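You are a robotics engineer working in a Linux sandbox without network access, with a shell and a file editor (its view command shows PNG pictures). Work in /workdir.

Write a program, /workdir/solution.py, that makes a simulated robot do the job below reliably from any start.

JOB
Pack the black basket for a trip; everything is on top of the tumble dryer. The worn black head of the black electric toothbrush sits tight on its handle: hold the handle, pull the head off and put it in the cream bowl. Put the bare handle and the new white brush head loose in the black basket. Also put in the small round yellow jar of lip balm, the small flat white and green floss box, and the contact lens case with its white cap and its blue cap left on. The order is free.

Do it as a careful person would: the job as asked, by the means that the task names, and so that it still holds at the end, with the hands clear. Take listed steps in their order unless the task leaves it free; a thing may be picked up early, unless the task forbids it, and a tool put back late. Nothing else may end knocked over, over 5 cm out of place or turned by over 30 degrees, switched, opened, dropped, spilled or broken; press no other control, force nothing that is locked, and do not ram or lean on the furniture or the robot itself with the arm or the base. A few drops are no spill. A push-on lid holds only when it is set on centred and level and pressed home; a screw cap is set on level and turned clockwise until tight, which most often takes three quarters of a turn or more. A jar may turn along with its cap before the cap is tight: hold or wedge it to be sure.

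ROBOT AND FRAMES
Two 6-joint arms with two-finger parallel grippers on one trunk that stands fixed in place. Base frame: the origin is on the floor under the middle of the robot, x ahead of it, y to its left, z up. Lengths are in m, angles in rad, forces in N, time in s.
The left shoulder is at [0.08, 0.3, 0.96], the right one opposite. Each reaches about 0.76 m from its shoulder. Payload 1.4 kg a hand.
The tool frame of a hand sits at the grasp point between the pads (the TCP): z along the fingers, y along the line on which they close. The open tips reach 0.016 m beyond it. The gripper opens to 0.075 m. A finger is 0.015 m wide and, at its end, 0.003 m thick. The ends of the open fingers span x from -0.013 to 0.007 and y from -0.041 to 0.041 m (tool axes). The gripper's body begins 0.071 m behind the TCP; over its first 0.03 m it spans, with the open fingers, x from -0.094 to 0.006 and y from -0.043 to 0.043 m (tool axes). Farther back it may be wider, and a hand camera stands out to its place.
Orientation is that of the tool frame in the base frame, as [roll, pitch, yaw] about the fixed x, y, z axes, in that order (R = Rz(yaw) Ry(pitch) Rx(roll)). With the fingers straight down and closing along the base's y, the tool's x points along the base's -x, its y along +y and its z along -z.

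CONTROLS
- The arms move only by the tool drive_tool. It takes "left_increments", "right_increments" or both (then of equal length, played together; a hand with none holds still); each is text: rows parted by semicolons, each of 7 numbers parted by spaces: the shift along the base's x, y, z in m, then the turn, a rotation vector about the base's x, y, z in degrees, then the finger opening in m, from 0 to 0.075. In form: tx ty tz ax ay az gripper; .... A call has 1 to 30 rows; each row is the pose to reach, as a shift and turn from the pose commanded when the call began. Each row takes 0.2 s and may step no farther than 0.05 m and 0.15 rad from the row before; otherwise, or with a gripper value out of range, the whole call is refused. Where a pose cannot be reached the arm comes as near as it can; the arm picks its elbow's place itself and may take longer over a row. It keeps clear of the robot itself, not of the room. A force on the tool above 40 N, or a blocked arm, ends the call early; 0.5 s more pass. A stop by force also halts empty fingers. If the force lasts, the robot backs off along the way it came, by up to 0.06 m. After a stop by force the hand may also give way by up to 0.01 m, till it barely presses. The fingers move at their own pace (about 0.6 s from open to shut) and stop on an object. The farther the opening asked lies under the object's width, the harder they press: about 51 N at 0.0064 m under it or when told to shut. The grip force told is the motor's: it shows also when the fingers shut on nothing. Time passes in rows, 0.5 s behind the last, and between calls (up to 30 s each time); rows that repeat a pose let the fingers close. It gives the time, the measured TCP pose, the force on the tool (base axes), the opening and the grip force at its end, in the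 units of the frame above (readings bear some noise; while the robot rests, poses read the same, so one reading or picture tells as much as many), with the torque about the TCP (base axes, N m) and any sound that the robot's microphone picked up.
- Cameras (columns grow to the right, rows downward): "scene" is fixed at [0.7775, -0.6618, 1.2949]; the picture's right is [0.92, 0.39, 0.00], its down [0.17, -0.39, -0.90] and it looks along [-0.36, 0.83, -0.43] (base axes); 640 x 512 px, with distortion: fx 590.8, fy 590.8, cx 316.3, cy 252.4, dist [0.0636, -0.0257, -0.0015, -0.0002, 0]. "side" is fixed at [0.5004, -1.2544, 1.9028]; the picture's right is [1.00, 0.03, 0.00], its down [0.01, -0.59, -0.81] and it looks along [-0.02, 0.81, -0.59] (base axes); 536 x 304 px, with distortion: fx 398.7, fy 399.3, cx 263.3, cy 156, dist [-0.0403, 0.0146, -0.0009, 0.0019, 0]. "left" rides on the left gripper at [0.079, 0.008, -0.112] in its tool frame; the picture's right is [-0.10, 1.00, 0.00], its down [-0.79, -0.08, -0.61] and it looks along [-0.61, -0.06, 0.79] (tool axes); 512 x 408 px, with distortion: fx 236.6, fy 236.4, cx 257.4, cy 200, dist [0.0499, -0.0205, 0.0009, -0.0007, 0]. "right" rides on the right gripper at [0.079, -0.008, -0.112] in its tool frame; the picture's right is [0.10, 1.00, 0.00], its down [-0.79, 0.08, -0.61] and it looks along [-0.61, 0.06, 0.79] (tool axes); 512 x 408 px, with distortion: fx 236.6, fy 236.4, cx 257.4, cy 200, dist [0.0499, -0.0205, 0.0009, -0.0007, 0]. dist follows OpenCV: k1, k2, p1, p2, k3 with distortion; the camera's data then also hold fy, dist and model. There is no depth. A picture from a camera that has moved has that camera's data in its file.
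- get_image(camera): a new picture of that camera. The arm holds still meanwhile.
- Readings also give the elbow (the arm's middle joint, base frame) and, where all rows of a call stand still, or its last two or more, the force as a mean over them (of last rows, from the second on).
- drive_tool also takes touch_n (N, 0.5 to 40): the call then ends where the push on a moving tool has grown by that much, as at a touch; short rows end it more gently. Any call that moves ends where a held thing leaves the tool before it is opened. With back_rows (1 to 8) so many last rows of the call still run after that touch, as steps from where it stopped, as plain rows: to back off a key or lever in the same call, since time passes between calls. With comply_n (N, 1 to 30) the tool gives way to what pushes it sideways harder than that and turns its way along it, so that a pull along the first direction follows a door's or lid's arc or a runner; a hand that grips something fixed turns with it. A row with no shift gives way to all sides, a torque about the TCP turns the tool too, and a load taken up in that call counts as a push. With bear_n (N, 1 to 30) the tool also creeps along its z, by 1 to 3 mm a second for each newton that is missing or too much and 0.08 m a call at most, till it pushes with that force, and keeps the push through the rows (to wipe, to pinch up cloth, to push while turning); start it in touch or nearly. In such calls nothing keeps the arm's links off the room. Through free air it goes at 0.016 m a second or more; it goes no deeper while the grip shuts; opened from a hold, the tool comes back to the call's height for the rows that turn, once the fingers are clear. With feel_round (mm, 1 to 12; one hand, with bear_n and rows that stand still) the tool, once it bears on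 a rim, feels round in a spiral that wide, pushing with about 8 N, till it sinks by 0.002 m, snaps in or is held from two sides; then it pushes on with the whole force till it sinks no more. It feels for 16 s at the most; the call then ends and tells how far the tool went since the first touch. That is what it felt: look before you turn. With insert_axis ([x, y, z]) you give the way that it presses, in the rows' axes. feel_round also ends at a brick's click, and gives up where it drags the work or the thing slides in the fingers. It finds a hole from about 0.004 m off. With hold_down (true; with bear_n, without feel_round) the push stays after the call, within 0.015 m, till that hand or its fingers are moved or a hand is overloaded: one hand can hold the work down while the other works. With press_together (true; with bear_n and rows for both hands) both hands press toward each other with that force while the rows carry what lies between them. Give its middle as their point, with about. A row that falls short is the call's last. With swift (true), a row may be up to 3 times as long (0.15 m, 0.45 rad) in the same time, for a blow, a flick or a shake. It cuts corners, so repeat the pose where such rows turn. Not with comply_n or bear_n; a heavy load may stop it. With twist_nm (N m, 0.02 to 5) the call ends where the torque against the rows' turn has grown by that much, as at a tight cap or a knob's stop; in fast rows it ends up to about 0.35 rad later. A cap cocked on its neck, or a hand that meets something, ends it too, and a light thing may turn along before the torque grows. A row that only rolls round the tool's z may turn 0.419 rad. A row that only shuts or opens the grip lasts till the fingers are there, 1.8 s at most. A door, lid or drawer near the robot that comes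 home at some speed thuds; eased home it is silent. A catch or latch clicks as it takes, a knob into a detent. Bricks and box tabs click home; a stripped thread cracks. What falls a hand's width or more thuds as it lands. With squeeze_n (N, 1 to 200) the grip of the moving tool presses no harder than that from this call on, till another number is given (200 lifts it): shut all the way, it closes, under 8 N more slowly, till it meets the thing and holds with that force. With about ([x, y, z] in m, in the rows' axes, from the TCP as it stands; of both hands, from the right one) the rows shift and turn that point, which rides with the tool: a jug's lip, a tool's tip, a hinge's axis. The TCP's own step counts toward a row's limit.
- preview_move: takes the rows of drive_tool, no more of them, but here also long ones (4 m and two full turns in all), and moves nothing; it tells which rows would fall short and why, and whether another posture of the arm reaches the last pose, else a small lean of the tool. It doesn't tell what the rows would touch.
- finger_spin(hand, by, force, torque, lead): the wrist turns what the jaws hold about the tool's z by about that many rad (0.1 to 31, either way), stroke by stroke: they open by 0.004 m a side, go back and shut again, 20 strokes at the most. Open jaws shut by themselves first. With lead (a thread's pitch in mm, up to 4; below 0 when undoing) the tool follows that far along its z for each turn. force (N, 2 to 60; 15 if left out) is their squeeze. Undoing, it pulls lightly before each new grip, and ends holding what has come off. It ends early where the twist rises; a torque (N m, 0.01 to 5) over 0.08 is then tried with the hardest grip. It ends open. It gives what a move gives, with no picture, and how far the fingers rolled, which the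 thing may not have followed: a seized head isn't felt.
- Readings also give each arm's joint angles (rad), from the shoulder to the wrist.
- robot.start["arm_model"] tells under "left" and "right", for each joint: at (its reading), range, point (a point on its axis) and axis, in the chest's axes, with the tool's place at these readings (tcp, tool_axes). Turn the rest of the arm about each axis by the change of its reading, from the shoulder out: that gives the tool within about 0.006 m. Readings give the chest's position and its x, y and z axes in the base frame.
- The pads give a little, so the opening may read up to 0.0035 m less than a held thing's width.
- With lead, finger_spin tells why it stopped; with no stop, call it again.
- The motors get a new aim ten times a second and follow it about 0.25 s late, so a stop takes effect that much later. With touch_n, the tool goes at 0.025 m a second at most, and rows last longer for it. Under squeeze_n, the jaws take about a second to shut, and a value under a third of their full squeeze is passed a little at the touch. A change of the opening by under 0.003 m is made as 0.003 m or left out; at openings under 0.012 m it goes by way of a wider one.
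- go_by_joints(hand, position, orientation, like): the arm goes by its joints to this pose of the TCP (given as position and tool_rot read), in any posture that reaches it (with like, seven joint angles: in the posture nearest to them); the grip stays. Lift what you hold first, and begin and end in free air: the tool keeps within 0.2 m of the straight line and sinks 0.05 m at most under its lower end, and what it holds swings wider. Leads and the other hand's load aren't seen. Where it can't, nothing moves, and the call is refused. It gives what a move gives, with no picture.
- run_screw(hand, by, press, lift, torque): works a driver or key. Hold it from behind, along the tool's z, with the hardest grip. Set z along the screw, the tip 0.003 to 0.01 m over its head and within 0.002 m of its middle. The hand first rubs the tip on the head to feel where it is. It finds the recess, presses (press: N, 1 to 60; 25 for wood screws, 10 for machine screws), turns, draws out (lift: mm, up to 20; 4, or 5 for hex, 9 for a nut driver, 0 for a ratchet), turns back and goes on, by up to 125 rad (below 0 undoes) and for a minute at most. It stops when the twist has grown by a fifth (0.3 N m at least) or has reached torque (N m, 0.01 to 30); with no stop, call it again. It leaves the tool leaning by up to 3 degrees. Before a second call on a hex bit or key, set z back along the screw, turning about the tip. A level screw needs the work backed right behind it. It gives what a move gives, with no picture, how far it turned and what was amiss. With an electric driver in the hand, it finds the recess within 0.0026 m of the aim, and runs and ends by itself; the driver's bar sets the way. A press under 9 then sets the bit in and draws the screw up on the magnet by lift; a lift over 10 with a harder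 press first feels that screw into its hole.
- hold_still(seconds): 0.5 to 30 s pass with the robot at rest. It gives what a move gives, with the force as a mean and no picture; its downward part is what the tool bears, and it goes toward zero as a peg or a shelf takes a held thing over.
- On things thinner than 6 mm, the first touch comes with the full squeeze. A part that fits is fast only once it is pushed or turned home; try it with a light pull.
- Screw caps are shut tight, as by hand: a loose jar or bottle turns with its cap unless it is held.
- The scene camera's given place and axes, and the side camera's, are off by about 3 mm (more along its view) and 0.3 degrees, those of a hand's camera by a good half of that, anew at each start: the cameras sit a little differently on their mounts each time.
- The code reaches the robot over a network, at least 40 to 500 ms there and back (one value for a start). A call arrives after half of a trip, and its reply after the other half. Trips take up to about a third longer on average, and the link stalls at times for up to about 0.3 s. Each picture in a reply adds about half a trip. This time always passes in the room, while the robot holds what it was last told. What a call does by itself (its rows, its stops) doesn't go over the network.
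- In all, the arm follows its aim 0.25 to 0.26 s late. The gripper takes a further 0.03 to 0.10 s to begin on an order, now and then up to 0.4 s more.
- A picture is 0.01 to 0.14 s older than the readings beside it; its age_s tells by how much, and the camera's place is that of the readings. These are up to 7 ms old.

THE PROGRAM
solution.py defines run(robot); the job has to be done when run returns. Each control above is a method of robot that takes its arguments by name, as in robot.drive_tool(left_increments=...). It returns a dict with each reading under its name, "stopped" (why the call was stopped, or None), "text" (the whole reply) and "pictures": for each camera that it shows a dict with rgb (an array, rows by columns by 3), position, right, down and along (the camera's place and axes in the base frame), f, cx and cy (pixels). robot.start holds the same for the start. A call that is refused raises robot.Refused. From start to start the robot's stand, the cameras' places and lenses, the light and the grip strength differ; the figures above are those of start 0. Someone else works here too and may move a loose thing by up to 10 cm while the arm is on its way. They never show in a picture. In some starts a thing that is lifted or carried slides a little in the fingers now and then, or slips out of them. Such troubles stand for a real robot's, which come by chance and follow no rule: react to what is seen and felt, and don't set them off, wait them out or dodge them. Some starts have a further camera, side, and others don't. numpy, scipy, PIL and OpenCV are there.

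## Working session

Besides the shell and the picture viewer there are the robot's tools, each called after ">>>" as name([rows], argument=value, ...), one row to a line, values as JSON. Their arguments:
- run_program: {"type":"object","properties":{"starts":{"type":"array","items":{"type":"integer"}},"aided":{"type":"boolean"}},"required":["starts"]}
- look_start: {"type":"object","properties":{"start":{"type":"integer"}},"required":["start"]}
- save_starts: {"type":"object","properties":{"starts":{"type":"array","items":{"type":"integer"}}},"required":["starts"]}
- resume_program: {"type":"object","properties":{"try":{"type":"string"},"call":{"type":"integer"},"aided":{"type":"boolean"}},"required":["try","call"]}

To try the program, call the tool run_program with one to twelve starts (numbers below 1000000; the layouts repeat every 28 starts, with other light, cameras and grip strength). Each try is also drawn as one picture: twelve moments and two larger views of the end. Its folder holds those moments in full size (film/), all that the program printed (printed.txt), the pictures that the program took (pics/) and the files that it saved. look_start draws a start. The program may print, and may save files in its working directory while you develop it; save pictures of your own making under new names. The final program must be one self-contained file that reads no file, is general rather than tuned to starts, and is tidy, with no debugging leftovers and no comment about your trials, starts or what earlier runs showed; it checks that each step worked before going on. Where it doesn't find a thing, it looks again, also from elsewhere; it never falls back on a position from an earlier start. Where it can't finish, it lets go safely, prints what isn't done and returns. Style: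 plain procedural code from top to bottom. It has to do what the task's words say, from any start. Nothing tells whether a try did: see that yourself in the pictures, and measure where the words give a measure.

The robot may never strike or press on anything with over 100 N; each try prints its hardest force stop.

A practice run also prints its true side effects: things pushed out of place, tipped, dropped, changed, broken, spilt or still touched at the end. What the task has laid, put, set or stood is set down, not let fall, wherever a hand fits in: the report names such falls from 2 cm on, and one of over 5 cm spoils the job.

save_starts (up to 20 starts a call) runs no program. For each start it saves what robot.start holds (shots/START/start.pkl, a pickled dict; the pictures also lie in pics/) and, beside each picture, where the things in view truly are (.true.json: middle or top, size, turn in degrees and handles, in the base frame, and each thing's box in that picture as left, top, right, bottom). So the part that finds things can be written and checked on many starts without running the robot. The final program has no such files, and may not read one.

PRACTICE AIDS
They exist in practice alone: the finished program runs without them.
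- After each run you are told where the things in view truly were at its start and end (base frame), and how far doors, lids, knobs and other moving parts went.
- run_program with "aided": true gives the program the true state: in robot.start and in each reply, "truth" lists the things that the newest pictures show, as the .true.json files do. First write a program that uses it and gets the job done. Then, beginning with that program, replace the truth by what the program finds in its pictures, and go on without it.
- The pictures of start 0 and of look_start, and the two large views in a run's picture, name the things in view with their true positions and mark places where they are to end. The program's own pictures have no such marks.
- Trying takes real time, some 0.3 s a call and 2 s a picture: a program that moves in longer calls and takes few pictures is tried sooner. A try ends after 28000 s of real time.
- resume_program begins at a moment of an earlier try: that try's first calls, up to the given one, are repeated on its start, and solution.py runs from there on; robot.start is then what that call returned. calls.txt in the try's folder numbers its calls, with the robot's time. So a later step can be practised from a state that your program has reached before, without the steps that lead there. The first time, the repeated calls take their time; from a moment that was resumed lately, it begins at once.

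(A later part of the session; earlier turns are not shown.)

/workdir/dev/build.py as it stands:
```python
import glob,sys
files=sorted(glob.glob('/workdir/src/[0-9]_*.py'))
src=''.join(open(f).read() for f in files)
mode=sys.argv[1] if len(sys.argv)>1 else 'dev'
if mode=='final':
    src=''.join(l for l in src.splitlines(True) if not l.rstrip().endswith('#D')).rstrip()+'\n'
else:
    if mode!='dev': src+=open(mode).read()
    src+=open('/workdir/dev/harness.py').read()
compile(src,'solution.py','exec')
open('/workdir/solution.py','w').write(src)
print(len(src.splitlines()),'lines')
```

```bash
cd /workdir; cut -c1-200 runs/029_start2/log.txt | head -n 150; cat runs/029_start2/printed.txt | tail -n 5
```

```text
[1 t1] travel left 10 margin 0.0100 top 1.04
[3 t4] look left  |baske 6,-18,-1 |bowl 3,-10 |floss 1,-9,-5 |tooth 5,-12,-1
[3 t4] travel left 8 margin 0.0100 top 1.041
[5 t8] look left  |baske 1,-14,-1 |bowl -0,-11 |floss 1,-9,-2 |tooth 2,-11,-1
[5 t8] travel left 10 margin 0.0100 top 1.012
[7 t11] look left  |baske 4,-8,-1 |bowl 4,-4 |floss 3,-4,-3 |tooth 7,-5,-0
[7 t11] travel left 10 margin 0.0100 top 1.02
[8 t14] travel right 10 margin 0.0100 top 1.04
[10 t17] look right  |baske 6,-3,-0 |mug 5,-4 |lens  4,-3,-4
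[10 t17] travel right 8 margin 0.0100 top 1.04
[12 t20] look right  |baske 7,-2,-0 |mug 10,-1 |lip b 6,-2 |lens  6,-2,-4 |new h 5,0,-12
[12 t20] travel right 10 margin 0.0100 top 1.009
[14 t24] look right  |baske 7,-2,-0 |mug 12,-4 |lip b 6,-4 |lens  5,-5,-0 |new h 7,-2,-12
[14 t24] travel right 10 margin 0.0100 top 1.02
[15 t27] pick lens case -0.0112 -inf
[15 t27] grasp lens case right <0.452,-0.095,0.867|-0,19,1>
[15 t27] travel right 16 margin 0.0030 top 1.017
[17 t31] look right  |baske 8,-2,-0 |lip b 5,-4 |lens  5,-3,-1 |new h 6,-1,-15
[20 t35] down True -0.0002 miss [-0.0004,0.0001,0.0001] [1.6, 1.0, 5.1] press 0.0101
[22 t36] peek right  |baske 8,-2,-0 |bowl 4,-4
[23 t40] gap 0.0273 16.9
[23 t40] PICKED lens case right ([0.45, -0.089, 0.856], 0)
[23 t40] plan lens case right [0.0086,0.0017,0.0022] [52.,24.,-6.,16.] 0.0067
[23 t40] travel right 23 margin 0.0030 top 0.9875
[24 t43] DROP lens case <0.450,-0.094,0.982|-1,19,0>
[25 t43] HEARD heard: thud
[27 t49] LOST lens case <0.451,-0.094,0.983|-1,19,0>
[27 t49] travel right 8 margin 0.0100 top 0.9947
[29 t52] look right  |baske 8,-2,-0 |lip b 6,-5 |new h 6,-2,-13 |lens  7,-4,-2
[29 t52] pick lens case -0.0168 -inf
[29 t52] grasp lens case right <0.446,-0.094,0.870|-11,14,7>
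[29 t52] travel right 9 margin 0.0030 top 0.9928
[31 t55] look right  |baske 8,-3,-0 |mug 11,-3 |lip b 6,-5 |new h 6,-2,-15 |lens  7,-4,-0
[34 t60] down True 0.0004 miss [-0.0007,0.0003,-0.0005] [0.1, 0.0, 4.2] press 0.0102
[36 t60] peek right  |baske 8,-3,-0 |bowl 4,-4
[37 t64] gap 0.0282 16.1
[37 t64] PICKED lens case right ([0.442, -0.092, 0.856], 0)
[37 t64] plan lens case right [0.01,-0.0005,0.0026] [51.,22.,-7.,6.] 0.0256
[37 t64] travel right 24 margin 0.0030 top 0.9895
[38 t67] DROP lens case <0.445,-0.096,0.988|-9,13,6>
[39 t67] HEARD heard: thud
[41 t73] LOST lens case <0.446,-0.096,0.990|-9,13,7>
[41 t73] travel right 9 margin 0.0100 top 0.9948
[43 t76] look right  |baske 8,-2,-1 |lip b 5,-3 |new h 6,-0,-13 |lens  5,-1,-1
[43 t76] pick lens case -0.0159 -inf
[43 t76] grasp lens case right <0.444,-0.095,0.869|-13,12,5>
[43 t76] travel right 9 margin 0.0030 top 0.9923
[45 t79] look right  |baske 8,-3,-1 |lip b 6,-5 |lens  6,-3,-1
[48 t83] down True -0.0001 miss [0.0003,0.0001,0.0001] [0.0, 0.2, 4.2] press 0.0090
[50 t84] peek right  |baske 8,-3,-1 |bowl 4,-4
[51 t87] gap 0.0283 16
[51 t87] PICKED lens case right ([0.44, -0.095, 0.856], 0)
[51 t87] plan lens case right [0.0094,0.002,0.0023] [52.,23.,-8.,16.] 0.0327
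[51 t87] travel right 25 margin 0.0012 top 0.9886
[52 t91] DROP lens case <0.443,-0.098,0.988|-13,12,4>
[53 t91] HEARD heard: thud
[55 t97] LOST lens case <0.443,-0.098,0.989|-13,12,4>
[55 t97] travel right 9 margin 0.0100 top 0.9949
[57 t99] look right  |baske 7,-3,-1 |lip b 5,-3 |new h 6,-1,-12 |lens  5,-2,-1
[57 t99] pick lens case -0.0132 -inf
[57 t99] grasp lens case right <0.441,-0.098,0.868|-16,11,3>
[57 t99] travel right 10 margin 0.0030 top 0.9934
[59 t103] look right  |baske 7,-3,-1 |lip b 5,-6 |lens  6,-3,-1
[62 t107] down True -0.0000 miss [0.0004,-0.0002,0.0001] [-0.3, -0.1, 3.5] press 0.0097
[64 t108] peek right  |baske 7,-3,-1 |bowl 4,-4
[65 t111] gap 0.0290 15.7
[65 t111] PICKED lens case right ([0.437, -0.098, 0.856], 0)
[65 t111] plan lens case right [0.0087,-0.0001,0.002] [51.,23.,-7.,17.] 0.0021
[65 t111] travel right 25 margin 0.0001 top 0.9879
[68 t121] look right  |baske 6,-3,-0 |bowl 20,16 ||held lens  4,-1,3 y2 t31/30 foot0.948
[74 t128] placed True <0.009,-0.002,0.030|89,23,-7> miss [-0.001,-0.0012,-0.0006] [2.8, 1.5, 2.1] 0.0045
[75 t128] peek right  |baske 6,-3,-0 |bowl 20,16 ||held lens  5,-1,3 y3 t16/15 foot0.854
[82 t136] peek right  |baske 6,-3,-0 |bowl 20,16
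[82 t136] pick lip balm -0.0120 -inf
[82 t136] grasp lip balm right <0.545,-0.088,0.867|80,32,0>
[82 t136] travel right 13 margin 0.0030 top 0.9891
[84 t140] look right  |baske 6,-3,-0 |lip b 5,-2 |new h 4,1,-13
[87 t144] down True -0.0001 miss [0.0019,0.0031,-0.0004] [3.6, 0.7, 4.9] press 0.0099
[89 t145] peek right  |baske 6,-3,-0 |bowl 20,16
[90 t148] gap 0.0351 17.1
[90 t148] PICKED lip balm right ([0.542, -0.081, 0.863], 0)
[90 t148] plan lip balm right [0.0521,0.0106,0.0081] [48.,33.,-14.,16.] 0.0299
[90 t148] travel right 16 margin 0.0030 top 0.9868
[91 t152] DROP lip balm <0.546,-0.085,0.979|80,35,-5>
[94 t158] LOST lip balm <0.546,-0.085,0.988|80,36,-6>
[94 t158] travel right 12 margin 0.0100 top 0.9940
[96 t162] look right  |baske 6,-3,-1 |new h 5,-2,-13 |lip b 5,-5
[96 t162] pick lip balm -0.0407 -inf
[96 t162] grasp lip balm right <0.598,-0.068,0.872|45,40,14>
[96 t162] travel right 9 margin 0.0100 top 0.9875
[98 t166] look right  |baske 7,-3,-1 |lip b 6,-5
[101 t170] down True 0.0010 miss [-0.0002,0.0027,-0.0011] [-15.2, -4.2, 0.3] press 0.0101
[103 t171] peek right  |baske 7,-3,-1 |bowl 20,16
[104 t174] gap 0.0378 17.2
[104 t174] PICKED lip balm right ([0.602, -0.059, 0.863], 0)
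[104 t174] plan lip balm right [0.0504,0.0148,0.0066] [45.,36.,-11.,23.] 0.0350
[104 t174] travel right 17 margin 0.0030 top 0.9945
[105 t177] DROP lip balm <0.603,-0.070,0.949|45,43,12>
[108 t183] LOST lip balm <0.603,-0.069,0.953|46,44,12>
[108 t183] travel right 10 margin 0.0030 top 0.9931
[110 t186] look right  |baske 7,-2,-0 |mug 11,-5 |bowl 11,5 |new h 13,-1,-18 |lip b 7,-4
[110 t186] pick lip balm -0.2791 -inf
[110 t186] travel right 17 margin 0.0100 top 1.02
[111 t191] grasp lip balm left <0.603,0.005,0.872|-73,31,14>
[111 t191] travel left 23 margin 0.0030 top 1.018
[113 t196] look left  |baske 5,-0,-0 |mug 15,-22 |lip b 6,-1
[115 t199] down False 0.0236 miss [0.0022,-0.0038,-0.0239] [-11.6, 7.1, 2.1] press 0.0229
[118 t203] pick lip balm -0.2557 -inf
[118 t203] travel left 22 margin 0.0030 top 1.02
[119 t208] grasp lip balm right <0.600,-0.005,0.867|-11,39,4>
[119 t208] travel right 24 margin 0.0030 top 1.019
[121 t214] look right  |baske 2,-1,-0
[121 t214] travel right 23 margin 0.0024 top 1.02
[122 t220] travel left 19 margin 0.0100 top 1.02
[124 t225] look left  |baske 5,1,0 |mug 8,-2 |new h 11,-2,-14
[124 t225] travel left 16 margin 0.0100 top 1.04
[126 t229] look left  |baske 6,1,0 |bowl 6,5 |floss 3,3,-0 |tooth 6,2,1
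[126 t229] travel left 8 margin 0.0100 top 1.042
[128 t232] look left  |baske 6,0,0 |bowl 4,2 |floss 3,0,-0 |tooth 4,-0,1
[128 t232] travel left 10 margin 0.0100 top 1.011
[130 t235] look left  |baske 7,0,-0 |bowl 6,6 |floss 5,4,1 |tooth 8,3,0
[130 t235] travel left 10 margin 0.0100 top 1.04
[132 t239] look left  |baske 7,0,-0 |bowl 4,-0 |floss 2,0,3 |tooth 5,1,-0
[132 t239] travel left 11 margin 0.0100 top 1.041
[134 t242] look left  |baske 7,0,-0 |bowl 5,6 |floss 3,5,-0 |tooth 5,3,0
[134 t242] travel left 11 margin 0.0100 top 1.006
[136 t246] look left  |baske 7,0,-0 |bowl 9,4
[136 t246] travel left 12 margin 0.0100 top 1.02
[138 t249] look left  |baske 7,0,-0 |bowl 0,-1 |floss 0,-1,1 |tooth 4,0,-0
[138 t249] travel left 14 margin 0.0100 top 1.022
[139 t253] travel right 7 margin 0.0100 top 1.04
[141 t255] look right  |baske 8,1,-0
[141 t255] travel right 8 margin 0.0100 top 1.042
[143 t258] look right  |baske 8,1,-0 |mug 13,4 |new h 10,3,-12
[143 t258] travel right 10 margin 0.0100 top 1.01
[145 t261] look right  |baske 9,1,-0 |mug 19,0 |new h 10,2,-12
[145 t261] travel right 10 margin 0.0100 top 1.04
[147 t265] look right  |baske 8,1,-0 |mug |new h 11,2,-12
[147 t265] travel right 11 margin 0.0100 top 1.04
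[149 t268] look right  |baske 9,1,-0 |new h 9,1,-11
[149 t268] travel right 11 margin 0.0100 top 1.004
[151 t271] look right  |baske 9,2,-0 |mug 18,2 |new h 10,3,-12
[151 t271] travel right 12 margin 0.0100 top 1.02
[153 t275] look right  |baske 9,2,-0
[153 t275] PICKED lip balm None ([0.602, 0.003, 0.863], 0)
[153 t275] travel right 14 margin 0.0100 top 1.02
[154 t279] packed ['lens case']
cpu 25
Not done: the floss is not known to be in the basket.
Not done: the lip balm is not known to be in the basket.
Not done: the new head is not known to be in the basket.
Not done: the worn head is not known to be in the bowl.
Not done: the handle is not known to be in the basket.
```

```bash
cd /workdir; cat src/5_task.py
```

```text
# ---------------------------------------------------------------- looking about

# x, y, z, yaw and pitch of the left hand; the right hand takes their mirror images.
VIEWPOINTS = [(0.33, 0.27, 1.04, -15, 33), (0.42, 0.22, 1.01, -45, 28), (0.44, 0.24, 1.0, 0, 35),
              (0.35, 0.12, 1.04, -10, 18), (0.36, 0.30, 1.0, 5, 10), (0.5, 0.16, 1.0, -20, 38),
              (0.3, 0.1, 1.02, -30, 5)]
PARKING = (0.33, 0.36, 1.02, 0, 15)


def mirrored(hand, x, y, z, yaw, pitch):
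    side = 1 if hand == "left" else -1
    return shift(x, side * y, z) @ pointing(side * yaw * DEG, pitch * DEG)


def view_onto(hand, pose):
    """A pose from which the hand's camera looks steeply at this place."""
    way = bearing(hand, pose)
    return shift(*pose[:2, 3], top() + 0.145) @ turn("z", way) @ shift(-0.085) @ pointing(0.0, 12 * DEG)


def park(hand):
    """Takes an empty hand out of the other one's way."""
    goal = mirrored(hand, *PARKING)
    if not holds(hand) and np.linalg.norm(difference(tool_pose(hand), goal)[:3]) > 0.04:
        travel(hand, goal)


def look(hand, sought=()):
    """Takes a picture and brings the places of the things in it up to date."""
    view = make_view(hand, state["robot"].get_image(camera=hand)["pictures"][hand])
    if sight_basket(view):
        view["seen"].append("basket")
    for name in state["resting"]:
        known = state["places"].get(name)
        share = 0 if known is None else in_sight(view, name, known)
        pose = spot(view, name, known) if share > 0.3 else None
        missing = set(state["resting"]) - set(state["places"]) - set(state["packed"])
        due = (known is None or share > 0.9) and missing.isdisjoint(THINGS[name].get("lookalikes", ()))
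        if pose is None and (due or name in sought):
            pose = spot(view, name)
        if pose is not None:
            state["places"][name] = pose
            view["seen"].append(name)
    log("look", hand, errors(view))  #D
    return view


def search(name, hands, viewpoints=VIEWPOINTS):
    """Looks for a thing, first where it was last; tells whether it showed on the top."""
    last = state["places"].get(name, state["lost"].get(name))
    hands = sorted(hands, key=lambda hand: 0 if last is None else np.abs(bearing(hand, last)))
    tour = [(hand, mirrored(hand, *viewpoint)) for hand in hands for viewpoint in viewpoints]
    if last is not None:
        tour.insert(0, (hands[0], view_onto(hands[0], last)))
    for hand, viewpoint in tour:
        park(other_hand(hand))
        if not holds(hand):
            state["gaps"][hand] = FULL_OPEN
        travel(hand, viewpoint)
        view = look(hand, [name])
        if name in view["seen"]:
            return True
        if name in state["lost"] and shows_inside(view, name):
            state["resting"].remove(name)
            state["packed"][name] = shift(*GOALS[name][1:], FLOOR)
            return False
    return False


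def empty_hands():
    return [hand for hand in HANDS if not holds(hand)]


def holder_of(name):
    return next((hand for hand in HANDS if holds(hand) and state["held"][hand][0] == name), None)


def find(name):
    return name in state["places"] or search(name, empty_hands())


def look_round():
    for hand in HANDS:
        for viewpoint in VIEWPOINTS[:3]:
            travel(hand, mirrored(hand, *viewpoint))
            look(hand)
        park(hand)


def survey():
    """Finds the things on the top, and with the basket the errors of both arms; tells whether the basket showed."""
    play({hand: between(state["commanded"][hand], shift(0, 0, 0.1) @ state["commanded"][hand], ROW_STEP)
          for hand in HANDS})
    look_round()
    if not find("basket"):
        return False
    for name in state["resting"]:
        if name != "mug":
            find(name)
    points = np.concatenate([moved(pose, thing_points(name))[:, :2] for name, pose in state["places"].items()])
    state["known top"] = points.min(0), points.max(0)
    return True


def has_moved(name, earlier):
    """Whether a thing's place is now clearly another one; a round thing keeps its earlier heading."""
    if not THINGS[name]["period"]:
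        state["places"][name] = on_top(*state["places"][name][:2, 3], heading(earlier))
    return np.abs(difference(earlier, state["places"][name]) / np.repeat([0.013, 0.17], 3)).max() > 1


# ---------------------------------------------------------------- taking and setting down

def grip(hand, name, path, width):
    """Brings the open fingers along a path, down to the top, and shuts them; tells whether they have the thing."""
    clear = approach(hand, path[:-1])
    slack = max(pressing(hand), 0) if clear else 0
    if clear:
        approach(hand, [shift(0, 0, -0.004) @ path[-1]])
    height = lowest(tool_pose(hand), finger_tips(finger_gap(hand)))
    log("down", clear, height, "miss", difference(tool_pose(hand), path[-1])[:3], state["reading"][hand + "_contact_force"], "press", pressing(hand))  #D
    nudge(hand, np.r_[0, 0, max(pressing(hand) - slack, 0) + 0.001, 0, 0, 0])
    if height < 0.004 + THINGS[name]["size"][3] / 4:
        peek(hand)  #D
        set_gap(hand, 0, squeeze_n=200 if name in ("toothbrush", "handle") else 20)
        state["widths"][hand] = finger_gap(hand)
        log("gap", finger_gap(hand), state["reading"][hand + "_finger_force"])  #D
        if THINGS[name].get("narrowest", width) - 0.007 < finger_gap(hand) < width + 0.007:
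            return True
    back_off(hand, open_for(width))
    return False


def back_off(hand, gap):
    """Opens the fingers and draws them back from what lies between them."""
    set_gap(hand, gap)
    nudge(hand, np.r_[-0.05 * tool_pose(hand)[:3, 2] + [0, 0, 0.01], 0, 0, 0], 0.012)


def close_on(hand, name, grasp, width, confirmed):
    """Goes over a resting thing, looks at it again and grips it; tells whether the fingers have it.

    Unless its place is confirmed in another way, a thing that does not show is left to be searched for.
    """
    place = state["places"][name]
    log("grasp", name, hand, place @ grasp)  #D
    state["gaps"][hand] = open_for(width)
    if not travel(hand, hover_over(place @ grasp)):
        return False
    if name not in look(hand, [name])["seen"] and not confirmed:
        state["lost"][name] = state["places"].pop(name)
        return False
    if has_moved(name, place):
        return False
    return grip(hand, name, [state["places"][name] @ grasp @ shift(0, 0, back) for back in (-0.03, -0.012, 0)], width)


def in_hand(hand, name, place):
    """The pose, in the tool's frame, of a thing that lay at this place when the fingers shut on it."""
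    tool = shift(0, 0, -lowest(tool_pose(hand), finger_tips(finger_gap(hand)))) @ tool_pose(hand)
    pose = inv(tool) @ place
    along = inv(pose)[0, 3] if THINGS[name]["size"][0] > 0.03 else 0
    pose[1, 3] -= moved(pose, np.array([[along, 0, middle_of(name)[2]]]))[0, 1]
    return pose


def note_load(hand, name):
    state["resting"].remove(name)
    state["held"][hand] = (name, in_hand(hand, name, state["places"].pop(name)))


def draw_clear(hand, name):
    """Slides a gripped thing sideways to where it has more room, and lets go of it."""
    place = state["places"][name]
    asides = span(-0.07, 0.07, 0.01)
    options = place @ shift(0, asides)
    merits = room_to_roll(name, options, obstacles(name)) - 0.05 * np.abs(asides)
    state["places"][name] = options[merits.argmax()]
    start, change = tool_pose(hand), state["places"][name][:3, 3] - place[:3, 3]
    approach(hand, [shift(*step) @ start for step in (0.3 * change + [0, 0, 0.004], change + [0, 0, 0.004], change)])
    back_off(hand, finger_gap(hand) + 0.026)


def pick(name):
    """Takes a thing from the top with the hand that suits it best; gives that hand, or None.

    A long thing that has rolled against something is first drawn clear by one end.
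    """
    missed_at = None
    for _ in range(6):
        if not find(name):
            break
        confirmed = missed_at is not None and not has_moved(name, missed_at)
        plan = best_grasp(name, [(hand, option) for hand in empty_hands() for option in grips_for(hand, name)])
        ends = THINGS[name].get("ends", []) if plan[0] < CRAMPED else []
        by_end = best_grasp(name, [(hand, option) for hand in empty_hands() for option in ends])
        cramped = by_end[0] > plan[0] + 0.03
        merit, grasp, width, hand = by_end if cramped else plan
        log("pick", name, plan[0], by_end[0])  #D
        if merit < HOPELESS:
            break
        park(other_hand(hand))
        gripped = close_on(hand, name, grasp, width, confirmed)
        missed_at = None if name in state["places"] else state["lost"][name]
        if gripped and cramped:
            draw_clear(hand, name)
        elif gripped:
            note_load(hand, name)
            return hand
    return None


def set_down(hand, place):
    """Lays the hand's load on the top at this place, still between the fingers; tells whether it got there."""
    name, pose = state["held"][hand]
    goal = place @ inv(pose)
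    if not travel(hand, shift(0, 0, 0.025) @ goal):
        return False
    approach(hand, [shift(0, 0, 0.01) @ goal, goal, shift(0, 0, -0.003) @ goal])
    log("set down", name, inv(state["places"]["basket"]) @ place, difference(tool_pose(hand), goal)[:3], pressing(hand))  #D
    if not holds(hand):
        return False
    nudge(hand, difference(state["commanded"][hand], read_pose(hand)))
    peek(hand)  #D
    place = tool_pose(hand) @ state["held"].pop(hand)[1]
    state["places"][name] = on_top(*place[:2, 3], heading(place))
    state["resting"].append(name)
    return True


def shift_grip(hand, name, grasp, width):
    """Takes a new grip on a thing just set down; the fingers stay at its sides, so that it cannot roll away."""
    set_gap(hand, finger_gap(hand) + 0.016)
    start, goal = tool_pose(hand), state["places"][name] @ grasp
    path = [shift(0, 0, 0.005) @ displaced(start, share * difference(start, goal)) for share in (0.3, 1)]
    return grip(hand, name, path + [goal], width)


def put_away(hand):
    """Sets the hand's load down in its vessel."""
    if not holds(hand):
        return
    name = state["held"][hand][0]
    vessel = GOALS[name][0]
    confirmed = False
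    park(other_hand(hand))
    for _ in range(5):
        if not holds(hand):
            return
        way = plan_placing(hand, vessel)
        place = state["places"][vessel]
        if not travel(hand, place @ way[0]):
            continue
        if vessel not in look(hand, [vessel])["seen"] and not confirmed:
            log("NOVESSEL")  #D
            confirmed = search(vessel, [hand])
            continue
        if has_moved(vessel, place):
            continue
        path = state["places"][vessel] @ way
        approach(hand, [*path, path[-1]])
        log("placed", pressing(hand) < BLOCKED, inv(state["places"][vessel]) @ tool_pose(hand), "miss", difference(tool_pose(hand), path[-1])[:3], state["reading"][hand + "_contact_force"], pressing(hand))  #D
        peek(hand)  #D
        if holds(hand) and lowest(tool_pose(hand), load_points(hand)) < 0.046:
            nudge(hand, np.r_[0, 0, max(pressing(hand) - 0.004, 0), 0, 0, 0])
            pose = inv(state["places"][vessel]) @ tool_pose(hand) @ state["held"].pop(hand)[1]
            set_gap(hand, release_gap(hand))
            state["packed"][name] = settled(name, pose)
        approach(hand, [pose for pose in path[::-1] if pose[2, 3] > tool_pose(hand)[2, 3] + 0.005])
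        peek(hand)  #D


def let_go(hand):
    """Lays a load that cannot be put away on a free part of the top, and draws the hand away."""
    if not holds(hand):
        return
    if not set_down(hand, plan_rest(hand)) and holds(hand):
        height = lowest(tool_pose(hand), load_points(hand))
        approach(hand, between(tool_pose(hand), shift(0, 0, -height) @ tool_pose(hand), 0.015))
        note_loss(hand)
    back_off(hand, FULL_OPEN)


def pack(name):
    """Brings a thing into its vessel, also after it has slipped or been moved."""
    for _ in range(5):
        hand = None if name in state["packed"] else holder_of(name) or pick(name)
        if hand is None:
            return
        put_away(hand)
        let_go(hand)


# ---------------------------------------------------------------- the toothbrush

def between_fingers(pose):
    """The toothbrush's pose in the tool's frame, once the fingers have centred it and lined it up."""
    middle = middle_of("toothbrush")
    x, _, z = moved(pose, middle[None])[0]
    lean = np.arctan2(-pose[2, 0], pose[0, 0])
    return shift(x, 0, z) @ turn("y", lean) @ turn("x", np.pi * (pose[0, 0] > 0)) @ shift(*-middle)


def hand_over(giver):
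    """Passes the toothbrush to the other hand, so that it is never laid on the power button on its underside."""
    taker, pose = other_hand(giver), state["held"][giver][1]
    place, grasp = plan_handover(giver)
    state["gaps"][taker] = 0.06
    if not travel(giver, place @ inv(pose)) or not travel(taker, hover_over(tool_pose(giver) @ pose @ grasp)):
        return
    approach(taker, [tool_pose(giver) @ pose @ grasp @ shift(0, 0, back) for back in (-0.025, -0.008, 0)])
    peek(taker)  #D
    set_gap(taker, 0, squeeze_n=200)
    state["widths"][taker] = finger_gap(taker)
    log("handover gap", finger_gap(taker))  #D
    empty = taker
    if holds(giver) and abs(finger_gap(taker) - state["widths"][giver]) < 0.005:
        state["held"] = {taker: ("toothbrush", between_fingers(inv(tool_pose(taker)) @ tool_pose(giver) @ pose))}
        empty = giver
    back_off(empty, 0.055)
    park(empty)


def pull(shares):
    """Draws the two hands apart along the toothbrush that both grip; tells whether its head came off."""
    place = state["places"]["toothbrush"]
    parts = {"left": ("worn head", place @ shift(HEAD_ON_HANDLE, 0, HANDLE_AXIS - HEAD_AXIS)),
             "right": ("handle", place)}
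    poses = {hand: in_hand(hand, *parts[hand]) for hand in HANDS}
    before = dict(state["commanded"])
    play({hand: between(before[hand], shift(0, 0, 0.015) @ before[hand], 0.008) for hand in HANDS})
    start = strained = {hand: tool_pose(hand) for hand in HANDS}
    off = False
    for _ in range(14):
        if not off:
            strained = {hand: tool_pose(hand) for hand in HANDS}
        play({hand: between(pose, shift(*0.02 * shares[hand] * place[:3, 0]) @ pose, 0.005)
              for hand, pose in state["commanded"].items()})
        left, right = (difference(start[hand], tool_pose(hand))[:3] @ place[:3, 0] for hand in HANDS)
        gripping = all(finger_gap(hand) > 0.6 * state["widths"][hand] for hand in HANDS)
        off = off or "pop" in state["reading"]["text"] or (gripping and right - left > 0.06)
        log("pull", *[(inv(place)[:3, :3] @ difference(start[hand], tool_pose(hand)).reshape(2, 3).T).T.ravel().round(3) for hand in HANDS], *[finger_gap(hand) for hand in HANDS], "pop" in state["reading"]["text"])  #D
        if not gripping or (off and right - left > 0.04):
            break
    if not off:
        play({hand: between(state["commanded"][hand], before[hand], 0.01) for hand in HANDS})
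        return False
    del state["places"]["toothbrush"]
    state["resting"].remove("toothbrush")
    for hand in HANDS:
        give = difference(start[hand], strained[hand])[3:] @ start[hand][:3, 1]
        state["held"][hand] = (parts[hand][0], turn("y", -give) @ poses[hand])
    return True


def take_apart():
    """Holds the toothbrush's handle and pulls its head off; tells whether the head came off."""
    turned = False
    for _ in range(4):
        giver = pick("toothbrush")
        if giver is None:
            return False
        for _ in range(2):
            if not turned and holds(giver):
                hand_over(giver)
                turned = holds(other_hand(giver))
        carrier = holder_of("toothbrush")
        if carrier is None:
            continue
        place, grasps, shares = plan_pull(carrier)
        if not set_down(carrier, place):
            let_go(carrier)
            continue
        if not shift_grip(carrier, "toothbrush", grasps[carrier], PULL_GRIPS[carrier][3]):
            continue
        helper = other_hand(carrier)
        if any(close_on(helper, "toothbrush", grasps[helper], PULL_GRIPS[helper][3], True) for _ in range(3)):
            if pull(shares):
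                return True
            back_off(helper, open_for(PULL_GRIPS[helper][3]))
        back_off(carrier, FULL_OPEN)
    return False


def level_handle():
    """The pull turns the handle between the fingers; a new grip on the top makes it level again."""
    if holds("right") and set_down("right", plan_rest("right")):
        option = THINGS["handle"]["grips"][0]
        if shift_grip("right", "handle", plan_grasp("right", "handle", option)[1], option[3]):
            note_load("right", "handle")


# ---------------------------------------------------------------- the job

def check_packed():
    """Looks over the top again and packs what still shows there, also from close by."""
    names = [name for name in GOALS if name in state["packed"] or name in state["resting"]]
    state["resting"] += [name for name in names if name not in state["resting"]]
    look_round()
    state["resting"] = [name for name in state["resting"] if name in state["places"]]
    for name in names:
        if name in state["places"] and search(name, empty_hands(), []):
            log("STILL OUT", name, state["places"][name])  #D
            state["packed"].pop(name, None)
            pack(name)


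def do_job():
    if not survey():
        return
    for name in ("floss", "lip balm", "lens case", "new head"):
        pack(name)
    if find("bowl") and take_apart():
        put_away("left")
        let_go("left")
        park("left")
        level_handle()
        pack("handle")
        pack("worn head")
    check_packed()


def clear_hands():
    for hand in HANDS:
        let_go(hand)
        park(hand)


def run(robot):
    begin(robot)
    for stage in (do_job, clear_hands):
        try:
            stage()
        except robot.Refused as refusal:
            print("A call was refused:", refusal)
    for name, (vessel, _, _) in GOALS.items():
        if name not in state["packed"]:
            print(f"Not done: the {name} is not known to be in the {vessel}.")
    log("packed", list(state["packed"]))  #D
```

```bash
cd /workdir; python dev/build.py final; wc -l solution.py; awk 'length>120' solution.py | wc -l; grep -n "#D\|log(\|peek\|truth\|open(\|pickle\|DROP" solution.py; python -m pyflakes solution.py 2>&1 | head; python -c "import ast;ast.parse(open('solution.py').read());print('ok')"; cp solution.py dev/final_v9.py; grep -n "#" solution.py
```

```text
1650 lines
1650 solution.py
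0
416:        black=-np.log(np.minimum(light, 0.7) + 0.05) / 0.5,
417:        white=np.log(np.maximum(light, 0.15)) / 0.05,
python3.13: No module named pyflakes
ok
30:# Where each thing goes, and the x and y aimed at in that vessel.
38:# ---------------------------------------------------------------- geometry
104:# ---------------------------------------------------------------- the things
143:# parts: convex bodies with their colours; anchor: a point in the part that the colour mark
144:# picks out; size: half length, half width, corner radius, height, taper; period: the turn
145:# after which the thing looks the same; grips: place along x, the hand's yaw and its
146:# leeway in degrees, the width between the fingers and the best pitch in degrees; ends: grips
147:# by which a long thing can be drawn away from a wall; signs: patches that have to show a mark
148:# on a least share of their points; least: the least share of each colour's outline on edges;
149:# lookalikes: things that show the same mark, so that they have to be found and masked first;
150:# halo: how many grid steps the anchor may lie from the mark; fallen: other ways in which it may
151:# lie after a fall, and narrowest: its least width then; covered: its first part is under the others.
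219:# For the pull, the left hand has the toothbrush's head and the right hand its handle.
223:# ---------------------------------------------------------------- the arms
341:# ---------------------------------------------------------------- seeing
490:        # Its shadow has nearly the same tint, but only the bowl has sharp edges.
706:# ---------------------------------------------------------------- keeping clear
832:# ---------------------------------------------------------------- moving
988:# ---------------------------------------------------------------- planning
1089:    # A brush head is too long for the bowl's floor, so it goes in one end first; the light bowl needs more room.
1229:# ---------------------------------------------------------------- looking about
1231:# x, y, z, yaw and pitch of the left hand; the right hand takes their mirror images.
1339:# ---------------------------------------------------------------- taking and setting down
1510:# ---------------------------------------------------------------- the toothbrush
1606:# ---------------------------------------------------------------- the job
```

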